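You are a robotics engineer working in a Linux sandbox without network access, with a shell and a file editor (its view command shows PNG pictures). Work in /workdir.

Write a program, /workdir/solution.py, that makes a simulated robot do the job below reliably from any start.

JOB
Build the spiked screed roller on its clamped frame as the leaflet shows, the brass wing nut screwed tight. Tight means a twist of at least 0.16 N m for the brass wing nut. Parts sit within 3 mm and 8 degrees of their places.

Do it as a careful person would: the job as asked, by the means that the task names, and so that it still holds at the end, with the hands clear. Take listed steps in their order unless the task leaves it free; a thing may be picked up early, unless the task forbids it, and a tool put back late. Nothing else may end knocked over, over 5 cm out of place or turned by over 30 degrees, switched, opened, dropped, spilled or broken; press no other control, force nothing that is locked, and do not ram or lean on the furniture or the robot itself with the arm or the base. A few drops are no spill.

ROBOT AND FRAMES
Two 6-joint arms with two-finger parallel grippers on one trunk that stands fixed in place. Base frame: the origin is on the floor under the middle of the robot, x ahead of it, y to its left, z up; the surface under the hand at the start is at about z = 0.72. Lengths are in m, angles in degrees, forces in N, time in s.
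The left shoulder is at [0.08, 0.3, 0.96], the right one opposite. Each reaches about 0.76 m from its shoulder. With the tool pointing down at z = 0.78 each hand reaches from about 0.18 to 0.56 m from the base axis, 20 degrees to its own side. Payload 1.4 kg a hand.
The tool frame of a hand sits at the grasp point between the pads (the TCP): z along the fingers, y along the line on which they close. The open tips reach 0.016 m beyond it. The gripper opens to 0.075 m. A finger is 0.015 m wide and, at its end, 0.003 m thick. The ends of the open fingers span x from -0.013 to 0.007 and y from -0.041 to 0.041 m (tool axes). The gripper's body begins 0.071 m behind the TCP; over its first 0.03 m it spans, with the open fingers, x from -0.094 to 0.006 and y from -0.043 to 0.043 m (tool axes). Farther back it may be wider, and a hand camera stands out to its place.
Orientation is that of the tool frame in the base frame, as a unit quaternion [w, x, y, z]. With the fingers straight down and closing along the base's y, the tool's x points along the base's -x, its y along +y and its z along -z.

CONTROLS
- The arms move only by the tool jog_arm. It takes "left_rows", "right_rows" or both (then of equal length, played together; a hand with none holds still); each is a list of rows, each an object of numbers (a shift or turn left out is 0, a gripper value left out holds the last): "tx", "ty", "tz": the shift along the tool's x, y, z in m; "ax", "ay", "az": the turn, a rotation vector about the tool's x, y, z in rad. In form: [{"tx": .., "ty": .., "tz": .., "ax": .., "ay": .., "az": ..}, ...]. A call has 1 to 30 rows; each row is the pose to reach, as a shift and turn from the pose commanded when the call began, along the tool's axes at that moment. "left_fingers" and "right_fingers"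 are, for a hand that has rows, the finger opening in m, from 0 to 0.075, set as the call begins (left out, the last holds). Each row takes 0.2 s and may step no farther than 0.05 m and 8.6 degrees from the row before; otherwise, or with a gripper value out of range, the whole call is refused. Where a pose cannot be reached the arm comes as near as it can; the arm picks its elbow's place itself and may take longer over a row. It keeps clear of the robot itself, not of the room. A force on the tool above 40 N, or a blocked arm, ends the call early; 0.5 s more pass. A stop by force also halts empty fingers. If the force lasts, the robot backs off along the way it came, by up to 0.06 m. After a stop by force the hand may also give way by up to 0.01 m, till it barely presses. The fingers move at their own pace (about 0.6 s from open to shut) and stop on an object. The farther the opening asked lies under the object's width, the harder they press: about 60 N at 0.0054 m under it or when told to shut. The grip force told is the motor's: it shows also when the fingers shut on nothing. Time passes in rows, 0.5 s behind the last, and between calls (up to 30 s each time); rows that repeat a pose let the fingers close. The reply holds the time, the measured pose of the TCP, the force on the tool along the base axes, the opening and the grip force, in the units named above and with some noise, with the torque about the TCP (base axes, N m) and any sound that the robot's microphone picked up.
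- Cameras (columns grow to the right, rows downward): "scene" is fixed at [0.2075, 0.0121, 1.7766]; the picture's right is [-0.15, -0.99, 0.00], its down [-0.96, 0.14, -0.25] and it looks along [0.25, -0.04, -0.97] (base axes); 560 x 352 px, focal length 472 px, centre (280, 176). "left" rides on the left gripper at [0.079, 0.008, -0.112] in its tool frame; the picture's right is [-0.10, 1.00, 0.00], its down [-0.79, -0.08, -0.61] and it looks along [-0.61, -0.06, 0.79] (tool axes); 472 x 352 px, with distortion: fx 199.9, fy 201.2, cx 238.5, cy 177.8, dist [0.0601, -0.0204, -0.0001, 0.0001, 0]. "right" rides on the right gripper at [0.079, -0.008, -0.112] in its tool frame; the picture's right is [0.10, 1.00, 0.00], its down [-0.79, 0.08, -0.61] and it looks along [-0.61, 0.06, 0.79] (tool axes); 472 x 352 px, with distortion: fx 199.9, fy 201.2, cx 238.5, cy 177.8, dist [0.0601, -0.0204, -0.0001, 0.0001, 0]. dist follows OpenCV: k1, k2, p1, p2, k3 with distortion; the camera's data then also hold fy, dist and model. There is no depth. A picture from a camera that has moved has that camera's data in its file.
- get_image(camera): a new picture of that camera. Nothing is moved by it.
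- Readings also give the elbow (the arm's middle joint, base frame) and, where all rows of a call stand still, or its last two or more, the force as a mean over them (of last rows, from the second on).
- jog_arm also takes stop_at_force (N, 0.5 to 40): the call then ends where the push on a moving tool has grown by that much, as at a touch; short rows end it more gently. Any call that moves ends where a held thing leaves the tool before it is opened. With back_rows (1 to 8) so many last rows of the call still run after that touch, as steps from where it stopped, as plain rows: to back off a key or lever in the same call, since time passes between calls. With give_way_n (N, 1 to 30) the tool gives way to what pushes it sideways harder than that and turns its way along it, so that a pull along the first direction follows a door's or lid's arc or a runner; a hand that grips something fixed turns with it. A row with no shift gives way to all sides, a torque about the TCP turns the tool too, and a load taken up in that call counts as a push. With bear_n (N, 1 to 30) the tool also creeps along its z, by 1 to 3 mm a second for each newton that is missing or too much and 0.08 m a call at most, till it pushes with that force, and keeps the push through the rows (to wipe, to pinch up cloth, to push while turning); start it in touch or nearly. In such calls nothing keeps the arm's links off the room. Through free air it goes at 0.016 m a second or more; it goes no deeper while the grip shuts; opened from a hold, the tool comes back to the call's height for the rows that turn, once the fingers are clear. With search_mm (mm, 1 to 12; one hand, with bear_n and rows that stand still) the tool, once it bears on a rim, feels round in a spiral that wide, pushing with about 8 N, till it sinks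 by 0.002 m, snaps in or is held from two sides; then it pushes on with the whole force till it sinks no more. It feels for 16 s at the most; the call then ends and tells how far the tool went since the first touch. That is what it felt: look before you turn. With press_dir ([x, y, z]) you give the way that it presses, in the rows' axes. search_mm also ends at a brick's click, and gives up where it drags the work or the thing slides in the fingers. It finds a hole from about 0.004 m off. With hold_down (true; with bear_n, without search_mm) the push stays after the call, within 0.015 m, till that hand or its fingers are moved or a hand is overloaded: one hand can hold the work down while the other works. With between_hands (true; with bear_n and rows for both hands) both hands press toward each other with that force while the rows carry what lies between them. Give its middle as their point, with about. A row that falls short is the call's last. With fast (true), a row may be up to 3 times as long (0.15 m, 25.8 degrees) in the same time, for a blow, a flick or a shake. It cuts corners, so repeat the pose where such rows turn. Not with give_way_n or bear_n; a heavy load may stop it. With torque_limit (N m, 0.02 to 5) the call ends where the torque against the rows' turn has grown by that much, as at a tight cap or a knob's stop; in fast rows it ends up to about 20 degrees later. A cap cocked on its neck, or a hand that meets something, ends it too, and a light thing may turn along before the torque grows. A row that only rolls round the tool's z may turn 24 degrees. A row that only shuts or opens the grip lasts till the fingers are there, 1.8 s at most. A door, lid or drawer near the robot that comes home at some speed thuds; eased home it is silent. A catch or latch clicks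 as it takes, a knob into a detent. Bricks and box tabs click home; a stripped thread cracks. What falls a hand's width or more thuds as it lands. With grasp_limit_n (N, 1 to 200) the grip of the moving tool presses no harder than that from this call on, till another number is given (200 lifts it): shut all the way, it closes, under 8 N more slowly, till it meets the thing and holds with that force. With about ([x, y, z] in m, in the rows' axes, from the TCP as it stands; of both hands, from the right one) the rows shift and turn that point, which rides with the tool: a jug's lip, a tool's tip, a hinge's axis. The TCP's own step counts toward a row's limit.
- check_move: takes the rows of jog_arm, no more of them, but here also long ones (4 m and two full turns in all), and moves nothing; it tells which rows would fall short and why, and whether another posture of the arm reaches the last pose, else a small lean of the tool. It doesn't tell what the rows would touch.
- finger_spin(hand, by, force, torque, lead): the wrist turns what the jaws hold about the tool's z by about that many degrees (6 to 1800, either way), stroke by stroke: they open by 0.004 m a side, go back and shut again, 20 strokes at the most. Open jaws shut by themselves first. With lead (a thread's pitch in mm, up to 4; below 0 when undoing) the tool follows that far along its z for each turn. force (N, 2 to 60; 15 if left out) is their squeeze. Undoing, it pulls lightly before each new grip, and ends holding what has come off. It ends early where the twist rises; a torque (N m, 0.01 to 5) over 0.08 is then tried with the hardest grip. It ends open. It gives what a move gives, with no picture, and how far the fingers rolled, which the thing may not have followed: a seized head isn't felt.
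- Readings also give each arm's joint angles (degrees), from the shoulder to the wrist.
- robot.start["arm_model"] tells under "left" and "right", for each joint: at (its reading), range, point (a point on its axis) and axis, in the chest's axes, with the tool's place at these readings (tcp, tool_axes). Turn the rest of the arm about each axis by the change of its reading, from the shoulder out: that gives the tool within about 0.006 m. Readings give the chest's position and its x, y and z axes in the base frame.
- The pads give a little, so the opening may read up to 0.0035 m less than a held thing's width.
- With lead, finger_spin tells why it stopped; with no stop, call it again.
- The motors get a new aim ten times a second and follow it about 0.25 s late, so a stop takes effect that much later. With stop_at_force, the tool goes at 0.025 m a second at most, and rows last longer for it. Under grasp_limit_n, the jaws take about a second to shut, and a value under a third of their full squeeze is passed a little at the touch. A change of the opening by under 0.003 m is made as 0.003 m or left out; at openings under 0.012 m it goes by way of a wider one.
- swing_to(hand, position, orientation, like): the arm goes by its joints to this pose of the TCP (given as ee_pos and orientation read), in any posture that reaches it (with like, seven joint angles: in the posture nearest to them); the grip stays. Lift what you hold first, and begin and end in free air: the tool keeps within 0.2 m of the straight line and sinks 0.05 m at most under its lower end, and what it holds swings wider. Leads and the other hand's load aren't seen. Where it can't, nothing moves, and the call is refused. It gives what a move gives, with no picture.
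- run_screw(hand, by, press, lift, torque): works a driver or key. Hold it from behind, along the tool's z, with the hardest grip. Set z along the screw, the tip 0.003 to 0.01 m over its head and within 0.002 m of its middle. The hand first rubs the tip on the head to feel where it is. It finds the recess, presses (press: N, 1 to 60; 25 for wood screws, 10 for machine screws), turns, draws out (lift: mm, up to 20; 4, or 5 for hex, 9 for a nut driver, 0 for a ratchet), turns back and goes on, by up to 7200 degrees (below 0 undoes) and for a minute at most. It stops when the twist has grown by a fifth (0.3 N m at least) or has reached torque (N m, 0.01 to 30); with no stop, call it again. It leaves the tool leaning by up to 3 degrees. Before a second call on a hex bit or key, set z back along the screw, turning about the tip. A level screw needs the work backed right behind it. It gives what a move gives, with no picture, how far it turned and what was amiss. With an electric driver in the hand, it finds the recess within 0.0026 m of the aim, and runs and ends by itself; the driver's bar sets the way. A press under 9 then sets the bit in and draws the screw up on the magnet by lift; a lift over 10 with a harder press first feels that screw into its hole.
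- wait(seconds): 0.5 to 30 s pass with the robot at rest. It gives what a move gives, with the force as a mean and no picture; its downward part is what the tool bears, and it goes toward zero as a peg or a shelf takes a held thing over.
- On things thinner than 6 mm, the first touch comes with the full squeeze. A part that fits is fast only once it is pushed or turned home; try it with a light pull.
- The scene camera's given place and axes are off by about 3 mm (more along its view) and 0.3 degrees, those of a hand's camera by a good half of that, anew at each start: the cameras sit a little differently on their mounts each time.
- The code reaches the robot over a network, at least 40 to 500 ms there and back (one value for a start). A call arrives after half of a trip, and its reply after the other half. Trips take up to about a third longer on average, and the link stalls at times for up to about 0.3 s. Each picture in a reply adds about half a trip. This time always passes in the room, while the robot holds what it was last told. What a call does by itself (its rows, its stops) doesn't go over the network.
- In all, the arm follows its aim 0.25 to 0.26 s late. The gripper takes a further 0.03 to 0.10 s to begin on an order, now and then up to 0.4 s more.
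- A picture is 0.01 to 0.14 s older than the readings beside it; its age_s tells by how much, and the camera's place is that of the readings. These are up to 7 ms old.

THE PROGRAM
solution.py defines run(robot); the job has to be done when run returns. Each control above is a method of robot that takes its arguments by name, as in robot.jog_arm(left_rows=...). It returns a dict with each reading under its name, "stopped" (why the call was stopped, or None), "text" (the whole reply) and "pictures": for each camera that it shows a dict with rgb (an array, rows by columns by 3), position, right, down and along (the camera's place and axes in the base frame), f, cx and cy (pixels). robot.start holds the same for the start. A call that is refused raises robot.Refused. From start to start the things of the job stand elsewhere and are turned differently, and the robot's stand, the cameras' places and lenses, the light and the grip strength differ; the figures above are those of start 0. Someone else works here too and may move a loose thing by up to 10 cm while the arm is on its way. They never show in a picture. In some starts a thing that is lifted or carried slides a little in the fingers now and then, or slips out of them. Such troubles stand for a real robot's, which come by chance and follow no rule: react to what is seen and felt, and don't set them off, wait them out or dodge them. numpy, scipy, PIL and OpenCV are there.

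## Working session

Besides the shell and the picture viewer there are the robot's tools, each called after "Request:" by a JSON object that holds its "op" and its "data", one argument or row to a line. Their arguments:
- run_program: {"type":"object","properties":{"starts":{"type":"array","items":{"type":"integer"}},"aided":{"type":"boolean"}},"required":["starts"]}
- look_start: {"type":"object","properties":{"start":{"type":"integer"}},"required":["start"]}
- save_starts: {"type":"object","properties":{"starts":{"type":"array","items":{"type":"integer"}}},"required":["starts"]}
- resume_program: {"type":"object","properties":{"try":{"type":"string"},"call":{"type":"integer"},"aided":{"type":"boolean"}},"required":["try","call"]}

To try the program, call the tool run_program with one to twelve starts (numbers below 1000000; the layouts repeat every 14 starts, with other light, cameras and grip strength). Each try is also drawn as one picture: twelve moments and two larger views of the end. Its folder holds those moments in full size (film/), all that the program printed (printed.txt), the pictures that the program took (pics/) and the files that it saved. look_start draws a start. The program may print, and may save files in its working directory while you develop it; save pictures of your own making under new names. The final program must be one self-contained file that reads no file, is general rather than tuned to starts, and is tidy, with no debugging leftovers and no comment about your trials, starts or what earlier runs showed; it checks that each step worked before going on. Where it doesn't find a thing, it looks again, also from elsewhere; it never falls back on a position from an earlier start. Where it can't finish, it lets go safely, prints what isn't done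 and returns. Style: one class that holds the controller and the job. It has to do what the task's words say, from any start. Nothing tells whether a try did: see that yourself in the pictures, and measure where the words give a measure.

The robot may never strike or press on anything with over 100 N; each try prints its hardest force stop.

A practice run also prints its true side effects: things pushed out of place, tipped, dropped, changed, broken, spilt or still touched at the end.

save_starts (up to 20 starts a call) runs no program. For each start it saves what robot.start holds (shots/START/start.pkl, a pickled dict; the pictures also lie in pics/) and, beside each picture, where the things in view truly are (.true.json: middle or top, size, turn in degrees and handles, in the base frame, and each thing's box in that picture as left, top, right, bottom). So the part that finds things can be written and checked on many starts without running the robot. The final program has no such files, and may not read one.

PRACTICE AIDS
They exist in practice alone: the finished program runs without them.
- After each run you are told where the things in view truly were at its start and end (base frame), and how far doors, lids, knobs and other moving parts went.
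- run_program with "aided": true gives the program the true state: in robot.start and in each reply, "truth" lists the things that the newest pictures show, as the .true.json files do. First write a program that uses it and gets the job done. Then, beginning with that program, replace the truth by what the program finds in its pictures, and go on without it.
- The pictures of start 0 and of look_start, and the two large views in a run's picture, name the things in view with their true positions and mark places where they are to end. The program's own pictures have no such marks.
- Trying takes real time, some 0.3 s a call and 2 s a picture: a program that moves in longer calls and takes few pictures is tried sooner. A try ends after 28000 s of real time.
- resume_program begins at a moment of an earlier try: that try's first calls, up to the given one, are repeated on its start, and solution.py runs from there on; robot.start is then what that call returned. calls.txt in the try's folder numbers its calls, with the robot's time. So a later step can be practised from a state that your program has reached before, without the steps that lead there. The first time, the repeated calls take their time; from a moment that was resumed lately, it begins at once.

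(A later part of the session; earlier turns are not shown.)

```bash
cd /workdir && ls && ls src dev && wc -l src/*.py
```

```text
__pycache__
dev
pics
runs
shots
solution.py
src
start0
v
dev:
__pycache__
brief.sh
cal.pkl
cal0.py
cal1.py
cal2.py
cal3.py
cam.py
data.py
design.py
dl.py
hook.py
kin.py
mk.sh
mont.py
phys.py
ringfit.py
sil.py
sub.py
t_cal.py
t_cue.py
t_find.py
t_hard.py
t_held.py
t_moves.py
t_nut.py
t_nut2.py
t_plan.py
t_range.py
t_roll.py
t_stiff.py
t_stock.py
t_x.py
tail1.py
tail2.py
tail3.py
tail4.py
tail5.py
v_lay.py
v_log.py

src:
a_base.py
b_shapes.py
b_spots.py
b_ways.py
c_control.py
d_plan.py
e_job.py
  227 src/a_base.py
  209 src/b_shapes.py
  250 src/b_spots.py
  174 src/b_ways.py
  260 src/c_control.py
  199 src/d_plan.py
  485 src/e_job.py
 1804 total
```

```bash
cd /workdir && cat src/a_base.py src/b_shapes.py
```

```text
"""Builds the spiked screed roller on its clamped frame and tightens the wing nut.

The arms are first calibrated against the parts on the table. Each part is then found by fitting
its outline to camera pictures, taken with a tilted hand, measured in the fingers and felt onto
the axle. Lengths are in m; angles are in rad unless they are written with DEG.
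"""
import itertools
from types import SimpleNamespace as Record

import cv2
import numpy as np
from scipy import ndimage
from scipy.optimize import least_squares
from scipy.spatial.transform import Rotation

DEG = np.pi / 180
X, Y, Z = np.eye(3)
TABLE = 0.72
CHEST_FRONT = 0.115
HANDS = ("left", "right")
SIDE = {"left": 1, "right": -1}


# ---------------------------------------------------------------- geometry

def spin(axis, angle):
    """Rotation matrices about the x, y or z axis (0, 1, 2)."""
    angle = np.asarray(angle, float)
    i, j = (axis + 1) % 3, (axis + 2) % 3
    R = np.zeros(angle.shape + (3, 3))
    R[..., axis, axis] = 1
    R[..., i, i] = R[..., j, j] = np.cos(angle)
    R[..., j, i] = np.sin(angle)
    R[..., i, j] = -R[..., j, i]
    return R


def turned(vector):
    return Rotation.from_rotvec(vector).as_matrix()


def turn_vector(R):
    return Rotation.from_matrix(R).as_rotvec()


def apply(R, v):
    return (R @ np.asarray(v, float)[..., None])[..., 0]


def back(R):
    return np.swapaxes(R, -1, -2)


def length(v):
    return np.linalg.norm(v, axis=-1)


def apart(a, b):
    """Distance as seen from above."""
    return length(np.asarray(a)[..., :2] - np.asarray(b)[..., :2])


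def bearing(v):
    return np.arctan2(v[..., 1], v[..., 0])


def heading(yaw):
    return spin(2, yaw)[..., 0]


def wrap(angle, period=2 * np.pi):
    return (angle + period / 2) % period - period / 2


def at_height(p, z):
    return np.array([p[0], p[1], z])


def tool(yaw, tilt):
    """Tool axes with level jaws, the fingers pointing `tilt` from straight down toward `yaw`."""
    return spin(2, yaw) @ spin(1, np.pi - np.asarray(tilt))


def tool_yaw(R):
    return bearing(R[..., 1]) - np.pi / 2


def tool_tilt(R):
    return np.arctan2(-R[..., 2, 0], -R[..., 2, 2])


def between(start, end, step, turn_step=7 * DEG):
    """Poses on the straight way from one pose to another, without the first."""
    (p, R), (p1, R1) = start, end
    w = turn_vector(R.T @ R1)
    n = int(max(length(p1 - p) / step, length(w) / turn_step)) + 1
    share = np.arange(1, n + 1)[:, None] / n
    return p + share * (p1 - p), R @ turned(share * w)


# ---------------------------------------------------------------- the arms

SHOULDER = {hand: np.array([0.06, 0.3 * SIDE[hand], 0.96]) for hand in HANDS}
JOINT_AXES = (2, 1, 1, 1, 0, 2)
LINKS = np.array([[0.02, 0, 0], [0, 0, 0.264], [-0.06, 0, 0.245], [0, 0, 0.074], [0, 0, 0], [0.044, 0, 0.1663]])
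LOWEST = np.array([-148, -88, 14, -88, -88, -118]) * DEG
HIGHEST = np.array([148, 118, 175, 88, 88, 118]) * DEG
STIFFNESS = np.array([65, 65, 65, 8, 8, 10])

# An arm's errors: joint offsets, sag per N m, play, the mount's turn and shift, the camera's turn and shift.
ERROR_UNIT = np.repeat([DEG, DEG, DEG, DEG, 0.001, DEG, 0.001], [6, 6, 6, 3, 3, 3, 3])
ERROR_MEAN = ERROR_UNIT * np.r_[0, 0.6, 0, 0, 0, 0, 0, 0.04, 0.04, 0.33, 0.6, 0, 0, 0.03, 0, 0.08, 0.12, 0,
                                0.2, -1.0, 0, np.zeros(9)]
ERROR_SPREAD = ERROR_UNIT * np.r_[1.5, 1.5, 1.5, 4, 2, 2.5, 0, 0.05, 0.06, 0.2, 0.5, 0, 0, 0.04, 0.04, 0.15, 0.1, 0,
                                  0.5, 0.5, 0, 20, 8, 8, 0.2, 0.2, 0.2, 2, 2, 2]


def forward(hand, q):
    """The tool's position and axes, and a point on and the direction of each joint's axis."""
    p, R = SHOULDER[hand] + np.zeros(q.shape[:-1] + (3,)), np.eye(3)
    points, axes = [], []
    for j, axis in enumerate(JOINT_AXES):
        R = R @ spin(axis, q[..., j])
        points.append(p)
        axes.append(R[..., axis])
        p = p + R @ LINKS[j]
    return p, R, np.stack(points, -2), np.stack(axes, -2)


def inverse(hand, p, R):
    """The joint angles of a pose, and how far the tightest joint is from its limit (below 0: out of reach)."""
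    wrist = p - R @ LINKS[5] - SHOULDER[hand]
    swing = bearing(wrist)
    M = spin(2, -swing) @ R
    pitch = np.arctan2(M[..., 0, 2], M[..., 2, 2]) % (2 * np.pi)
    out = length(wrist[..., :2]) - LINKS[0, 0] - LINKS[3, 2] * np.sin(pitch)
    up = wrist[..., 2] - LINKS[3, 2] * np.cos(pitch)
    upper, fore = length(LINKS[1:3])
    cosine = (out ** 2 + up ** 2 - upper ** 2 - fore ** 2) / (2 * upper * fore)
    bend = np.arccos(np.clip(cosine, -1, 1))
    shoulder = np.arctan2(out, up) - np.arctan2(fore * np.sin(bend), upper + fore * np.cos(bend))
    elbow = bend + np.arctan2(-LINKS[2, 0], LINKS[2, 2])
    q = np.stack([swing, shoulder, elbow, pitch - shoulder - elbow, -np.arcsin(np.clip(M[..., 1, 2], -1, 1)),
                  np.arctan2(M[..., 1, 0], M[..., 1, 1])], -1)
    margins = np.minimum(q - LOWEST, HIGHEST - q)
    margins[..., 2] = np.minimum(margins[..., 2], 3 * (0.995 - cosine))
    return q, margins.min(-1)


def joint_load(hand, q):
    """Roughly the torque of the arm's weight on each joint."""
    _, R, points, axes = forward(hand, q)
    masses = ((points[..., 1:3, :].mean(-2), 12, 1), (points[..., 2:4, :].mean(-2), 10, 2),
              (points[..., 4, :], 5, 3), (points[..., 4, :] + 0.06 * R[..., 2], 8, 5))
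    return sum((np.cross(centre[..., None, :] - points, -weight * Z) * axes).sum(-1) * (np.arange(6) <= last)
               for centre, weight, last in masses)


def strained(hand, pose, point, force, twist=0.0):
    """Where to send the soft arm so that, if it is held at `pose`, it pushes on the point with just this force and twist."""
    p, R = pose
    _, _, points, axes = forward(hand, inverse(hand, p, R)[0])
    give = (np.cross(axes, point - points) @ force + twist * axes[:, 2]) / STIFFNESS
    return p + give @ np.cross(axes, p - points), turned(give @ axes) @ R


def corrected(hand, errors, q, p, R, load=None):
    """The true pose of something on the hand that is read as (p, R) at the joint angles q."""
    load = joint_load(hand, q) if load is None else load
    p0, R0 = forward(hand, q)[:2]
    p1, R1 = forward(hand, q + errors[:6] + errors[6:12] * load + errors[12:18] * np.tanh(load / 0.05))[:2]
    mount = turned(errors[18:21])
    A = mount @ R1 @ back(R0)
    return SHOULDER[hand] + errors[21:24] + apply(mount, p1 - SHOULDER[hand]) + apply(A, p - p0), A @ R


def corrected_camera(hand, errors, q, p, R, load=None):
    if hand in HANDS:
        p, R = corrected(hand, errors, q, p, R, load)
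    return p + R @ errors[27:30], R @ turned(errors[24:27])


# ---------------------------------------------------------------- cameras

def make_view(camera, picture, opening):
    """A picture with its lens, its camera's pose as read, and the joint angles behind that pose."""
    u, _, vt = np.linalg.svd(np.array([picture["right"], picture["down"], picture["along"]], float).T)
    p, R = np.array(picture["position"], float), u @ vt
    return Record(camera=camera, rgb=np.asarray(picture["rgb"]), read=(p, R), p=p, R=R, opening=opening,
                  focal=np.array([picture["f"], picture.get("fy") or picture["f"]]),
                  middle=np.array([picture["cx"], picture["cy"]]),
                  lens=np.array(picture.get("dist", np.zeros(5)), float))


def through_lens(view, local):
    depth = np.maximum(local[..., 2], 0.01)
    x, y = local[..., 0] / depth, local[..., 1] / depth
    k1, k2, p1, p2, k3 = view.lens
    r2 = np.minimum(x * x + y * y, 2.6)
    gain = 1 + r2 * (k1 + r2 * (k2 + r2 * k3))
    return np.stack([x * gain + 2 * p1 * x * y + p2 * (r2 + 2 * x * x),
                     y * gain + 2 * p2 * x * y + p1 * (r2 + 2 * y * y)], -1) * view.focal + view.middle


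def project(view, points):
    return through_lens(view, (points - view.p) @ view.R)


def on_level(view, pixels, z):
    """Where the lines of sight through the pixels meet the height z."""
    K = np.array([[view.focal[0], 0, view.middle[0]], [0, view.focal[1], view.middle[1]], [0, 0, 1]])
    flat = cv2.undistortPoints(np.reshape(pixels, (-1, 1, 2)).astype(float), K, view.lens)[:, 0]
    rays = np.c_[flat, np.ones(len(flat))] @ view.R.T
    return view.p + rays * (z - view.p[2]) / np.minimum(rays[:, 2:], -1e-3)


def sample(image, pixels):
    """The image's values at a two-dimensional array of pixel positions; zero outside it."""
    return cv2.remap(image, np.asarray(pixels, np.float32), None, cv2.INTER_LINEAR)


# Survey poses: swing about the shoulder, distance from it, height, tilt, aim to the side, roll.
SURVEY = ((-30, 0.25, 1.10, 35, -35, -35), (-30, 0.35, 1.02, 50, 0, -35), (-30, 0.45, 1.02, 50, -35, -35),
          (-30, 0.44, 1.02, 22, -35, -35), (-20, 0.33, 1.02, 12, 0, 0), (0, 0.44, 1.02, 22, 35, -35),
          (0, 0.35, 1.02, 35, 0, 35), (0, 0.44, 1.02, 22, -35, 35), (20, 0.33, 1.02, 12, 0, 0),
          (30, 0.45, 1.02, 35, 0, 35), (30, 0.45, 1.02, 50, 35, 35), (30, 0.35, 1.02, 35, 0, 0),
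          (30, 0.25, 1.02, 50, 35, 35), (30, 0.25, 1.10, 35, 0, 35))


# ---------------------------------------------------------------- shapes

def circle(radius, z, count=28, start=0.0, span=None):
    angles = start + (np.arange(count) * 2 * np.pi / count if span is None else np.linspace(0, span, count))
    return radius * heading(angles) + z * Z


def cylinder(radius, bottom, top, count=28, start=0.0):
    return np.vstack([circle(radius, z, count, start) for z in (bottom, top)])


def hexagon(across_flats, z):
    return circle(across_flats / np.sqrt(3), z, 6, 30 * DEG)


def box(xs, ys, zs):
    return np.array(list(itertools.product(xs, ys, zs)), float)


def lying(piece, z):
    """A piece made along z, laid along x at the height z."""
    return piece[:, [2, 0, 1]] + z * Z


def ring_pieces():
    wedge = np.vstack([circle(0.018, z, 6, -30 * DEG, 60 * DEG) for z in (0, 0.016)]
                      + [hexagon(across, z)[[0, 5]] for across, z in
                         ((0.0232, 0), (0.0208, 0.002), (0.0208, 0.014), (0.0232, 0.016))])
    spike = np.vstack([circle(0.002, 0.017, 6), circle(0.0006, 0.029, 6)])
    return ([wedge @ spin(2, a).T for a in np.arange(6) * 60 * DEG]
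            + [lying(spike, z) @ spin(2, a).T for z in (0.004, 0.012) for a in np.arange(18) * 20 * DEG])


def solid(*groups, tint=0):
    """A shape made of groups of convex pieces; the outline of each group shows in a picture."""
    return [Record(pieces=pieces, tint=tint) for pieces in groups]


def washer(radius, height):
    return solid([cylinder(radius, 0, height)], [circle(radius, height)], [circle(0.0045, height, 16)])


def nut_pieces():
    oval = (circle(1, 0, 16) * [0.0114, 0.0058, 0]) @ spin(2, 57 * DEG).T + [0.012, 0.0107, 0]
    wing = np.vstack([oval + side * 0.0015 * Z for side in (-1, 1)])[:, [0, 2, 1]]
    return [cylinder(0.008, 0, 0.0105), wing, wing * [-1, 1, 1]]


def finger(opening, side):
    """Points on a finger in tool axes. It is a wedge, flat toward the camera and thickest on that side."""
    z = np.array([0.016, 0.006, -0.004, -0.014, -0.024, -0.033, -0.041, -0.049, -0.061])[:, None]
    edge, thin, thick = (np.interp(-z, (-0.016, 0.024, 0.04, 0.049), values) for values in
                         ((-0.012, -0.049, -0.071, -0.094), (0.003, 0.01, 0.014, 0.015), (0.003, 0.02, 0.026, 0.028)))
    share = np.linspace(0, 1, 5)
    return np.vstack([np.dstack(np.broadcast_arrays(edge + share * (0.005 - edge), side * (opening / 2 + y), z)).reshape(-1, 3)
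                      for y in (0, thin + share * (thick - thin))])


# A part's origin is the middle of its foot. The frame's is on the table under the axle, with x toward the handle.
AXLE_TIP, AXLE_SHOULDER, BLOCK_HEIGHT, LEAFLET_LEAN = 0.215, 0.042, 0.014, 30 * DEG
HEIGHT = {"ring": 0.016, "disc": 0.012, "collar": 0.010, "core": 0.128, "nut": 0.021}
TIP, CORE_TOP = TABLE + AXLE_TIP, TABLE + AXLE_SHOULDER + HEIGHT["disc"] + HEIGHT["core"]
SHAPES = {
    "ring": solid(ring_pieces(), tint=1) + solid([hexagon(0.0215, HEIGHT["ring"])]),
    "disc": washer(0.02, HEIGHT["disc"]),
    "collar": washer(0.009, HEIGHT["collar"]),
    "core": solid([np.vstack([hexagon(0.02, 0), hexagon(0.02, HEIGHT["core"])])], [hexagon(0.02, HEIGHT["core"])],
                  [circle(0.0045, HEIGHT["core"], 16)]),
    "nut": solid(nut_pieces(), tint=2) + solid(nut_pieces()),
    "frame": solid([box((-0.02, 0.08), (-0.04, 0.04), (0.006,))], [cylinder(0.004, AXLE_SHOULDER, AXLE_TIP, 16)],
                   [cylinder(0.004, 0.04, 0.1, 16) + 0.068 * X], [lying(cylinder(0.013, 0.1, 0.21, 16), 0.114)]),
}


# ---------------------------------------------------------------- fitting shapes to pictures

def blueness(rgb):
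    level = np.log(rgb.astype(np.float32) + 10)
    return level[..., 2] - level[..., 0]


def brassiness(rgb):
    """Yellow, or the white of its glare."""
    return (rgb[..., 1].astype(np.float32) - 195).clip(0) / 85 - blueness(rgb)


def edge_field(rgb, blur, tint, zoom=1):
    """At each pixel a vector for the edge there, of length 0 to 1.

    With a tint (1: blue, 2: brass) it points away from that colour. Otherwise it has no sign, so its angle is doubled.
    """
    image = (blueness, brassiness)[tint - 1](rgb) if tint else np.log(rgb.astype(np.float32) + 25)
    image = cv2.GaussianBlur(cv2.resize(image, None, fx=zoom, fy=zoom, interpolation=cv2.INTER_CUBIC), (0, 0), blur * zoom)
    scale = zoom * np.hypot(blur, 0.8) / 8
    gx, gy = cv2.Sobel(image, -1, 1, 0, scale=scale), cv2.Sobel(image, -1, 0, 1, scale=scale)
    if tint:
        return -np.dstack([gx, gy]) / (np.hypot(gx, gy) + 0.15)[..., None]
    size = np.sqrt((gx * gx + gy * gy).mean(-1))
    return np.dstack([(gx * gx - gy * gy).mean(-1), 2 * (gx * gy).mean(-1)]) / (size * (size + 0.07) + 1e-6)[..., None]


def paint(mask, pixels):
    cv2.fillConvexPoly(mask, cv2.convexHull(np.round(pixels * 16).astype(np.int32)), 1, cv2.LINE_8, 4)


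def clear_pixels(view):
    """1 where the picture is not covered by its own gripper or by the robot's chest."""
    rows, columns = view.rgb.shape[:2]
    coarse = np.dstack(np.meshgrid(np.arange(2, columns, 4), np.arange(2, rows, 4)))
    chest = False
    for z in (0.88, 0.92, 0.96):
        if view.p[2] > z:
            x, y, _ = on_level(view, coarse, z).T
            chest = chest | (x < CHEST_FRONT) & (abs(y) < 0.36)
    covered = cv2.resize((np.zeros(len(coarse.reshape(-1, 2)), np.uint8) | chest).reshape(coarse.shape[:2]), (columns, rows))
    if view.camera in HANDS:
        p, R = forward(view.camera, view.q)[:2]
        for piece in (finger(view.opening, 1), finger(view.opening, -1), box((-0.1, 0.006), (-0.05, 0.05), (-0.06, -0.09))):
            paint(covered, through_lens(view, (piece @ R.T + p - view.read[0]) @ view.read[1]))
    covered[[0, -1]] = covered[:, [0, -1]] = 1
    return 1 - cv2.dilate(covered, np.ones((7, 7), np.uint8)).astype(np.float32)


def outline(view, pieces, p, R, most=200):
    """Points on the outline of a group of pieces in this view, and the outward direction at each."""
    images = [project(view, piece @ R.T + p).clip(-300, 900) for piece in pieces]
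    hulls = [cv2.convexHull(image.astype(np.float32), returnPoints=False)[:, 0] for image in images]
    a, b = (np.vstack([piece[np.roll(hull, k)] for piece, hull in zip(pieces, hulls)]) for k in (0, -1))
    ends = np.cumsum(length(project(view, a @ R.T + p) - project(view, b @ R.T + p)).clip(0.2, 600))
    share = np.interp(np.arange(0.1, ends[-1]), np.r_[0, ends], np.arange(len(ends) + 1))
    edge = share.astype(int)
    points = a[edge] + (share - edge)[:, None] * (b - a)[edge]
    pixels = project(view, points @ R.T + p)
    along = project(view, (points + 0.01 * (b - a)[edge]) @ R.T + p) - pixels
    outward = along[:, ::-1] * [1, -1] / (length(along)[:, None] + 1e-12)
    outer = np.arange(len(points))
    if len(pieces) > 1:
        corner = np.vstack(images).min(0) - 2
        union = np.zeros(((np.vstack(images).max(0) - corner + 2) * 4).astype(int)[::-1], np.uint8)
        for image in images:
            paint(union, (image - corner) * 4)
        outer = outer[sample(union, (pixels + 0.5 * outward - corner)[None, :30000] * 4)[0] == 0]
    chosen = outer[np.linspace(0, len(outer) - 1, min(most, len(outer))).astype(int)]
    return points[chosen], outward[chosen]


def matcher(view, shape, p, R, blur, reach):
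    """For poses near (p, R), a function that tells how well the shape's outlines lie on the picture's edges.

    Also gives the share of the outlines that is in sight.
    """
    tints = sorted({group.tint for group in shape})
    points, wanted = [], []
    for group in shape:
        on, outward = outline(view, group.pieces, p, R)
        vectors = np.zeros((len(on), len(tints), 2))
        vectors[:, tints.index(group.tint)] = heading(bearing(outward) * (1 if group.tint else 2))[:, :2]
        points.append(on)
        wanted.append(vectors / np.sqrt(max(len(on), 1)))
    points, wanted = np.vstack(points), np.vstack(wanted)
    pixels = project(view, points @ R.T + p)
    seen = sample(view.clear, pixels[None])[0] > 0.5
    if seen.sum() < 8:
        return None, 0.0
    points, pixels, wanted = points[seen], pixels[seen], wanted[seen].ravel() / length(wanted[seen]).sum()
    margin = 3 * blur + 3 + reach * view.focal[0] / length(p - view.p)
    low, high = (pixels.min(0) - margin).clip(0).astype(int), (pixels.max(0) + margin).astype(int)
    field = np.dstack([edge_field(view.rgb[low[1]:high[1], low[0]:high[0]], blur, tint, 2) for tint in tints])

    def match(ps, Rs):
        local = points @ back(view.R.T @ Rs) + ((ps - view.p) @ view.R)[:, None]
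        return sample(field, (through_lens(view, local) - low) * 2 + 0.5).reshape(len(ps), -1) @ wanted

    return match, seen.mean()


def freedom(shifts, turns=(), lever=(0, 0, 0)):
    """The ways in which a fit may change a pose; each vector is as long as the change that is to be expected.

    `lever` leads from the point that the turns are about to the shape's origin.
    """
    return np.array([np.r_[v, 0, 0, 0] for v in shifts] + [np.r_[np.cross(v, lever), v] for v in turns])


def fit(views, shape, p, R, ways, blurs=(1.3, 0.5), stiffness=0.003):
    """The pose near (p, R) at which the shape best fits the views, with a score from 0 to 1."""
    chance = np.random.default_rng(0)
    mean, scatter = np.zeros(len(ways)), np.eye(len(ways))
    best = Record(p=p, R=R, score=0.0, seen=0.0)
    reach = 2.5 * length(ways[:, :3]).max() + 0.06 * length(ways[:, 3:]).max()
    for blur in blurs:
        matchers = [m for m in (matcher(view, shape, best.p, best.R, blur, reach) for view in views) if m[0]]
        if not matchers:
            break
        weights = np.array([seen for _, seen in matchers])
        for _ in range(5):
            trials = mean + chance.standard_normal((40 * len(ways), len(ways))) @ np.linalg.cholesky(scatter).T
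            trials[0] = mean
            changes = trials @ ways
            ps, Rs = p + changes[:, :3], turned(changes[:, 3:]) @ R
            scores = weights @ [match(ps, Rs) for match, _ in matchers] / weights.sum()
            leaders = trials[np.argsort(stiffness * (trials ** 2).sum(1) - scores)[:5 * len(ways)]]
            mean, scatter = leaders.mean(0), 0.1 * scatter + 1.2 * np.atleast_2d(np.cov(leaders.T))
        change = mean @ ways
        best = Record(p=p + change[:3], R=turned(change[3:]) @ R, score=scores.max(), seen=weights.max())
        scatter = 4 * scatter + 0.01 * np.eye(len(ways))
    return best
```

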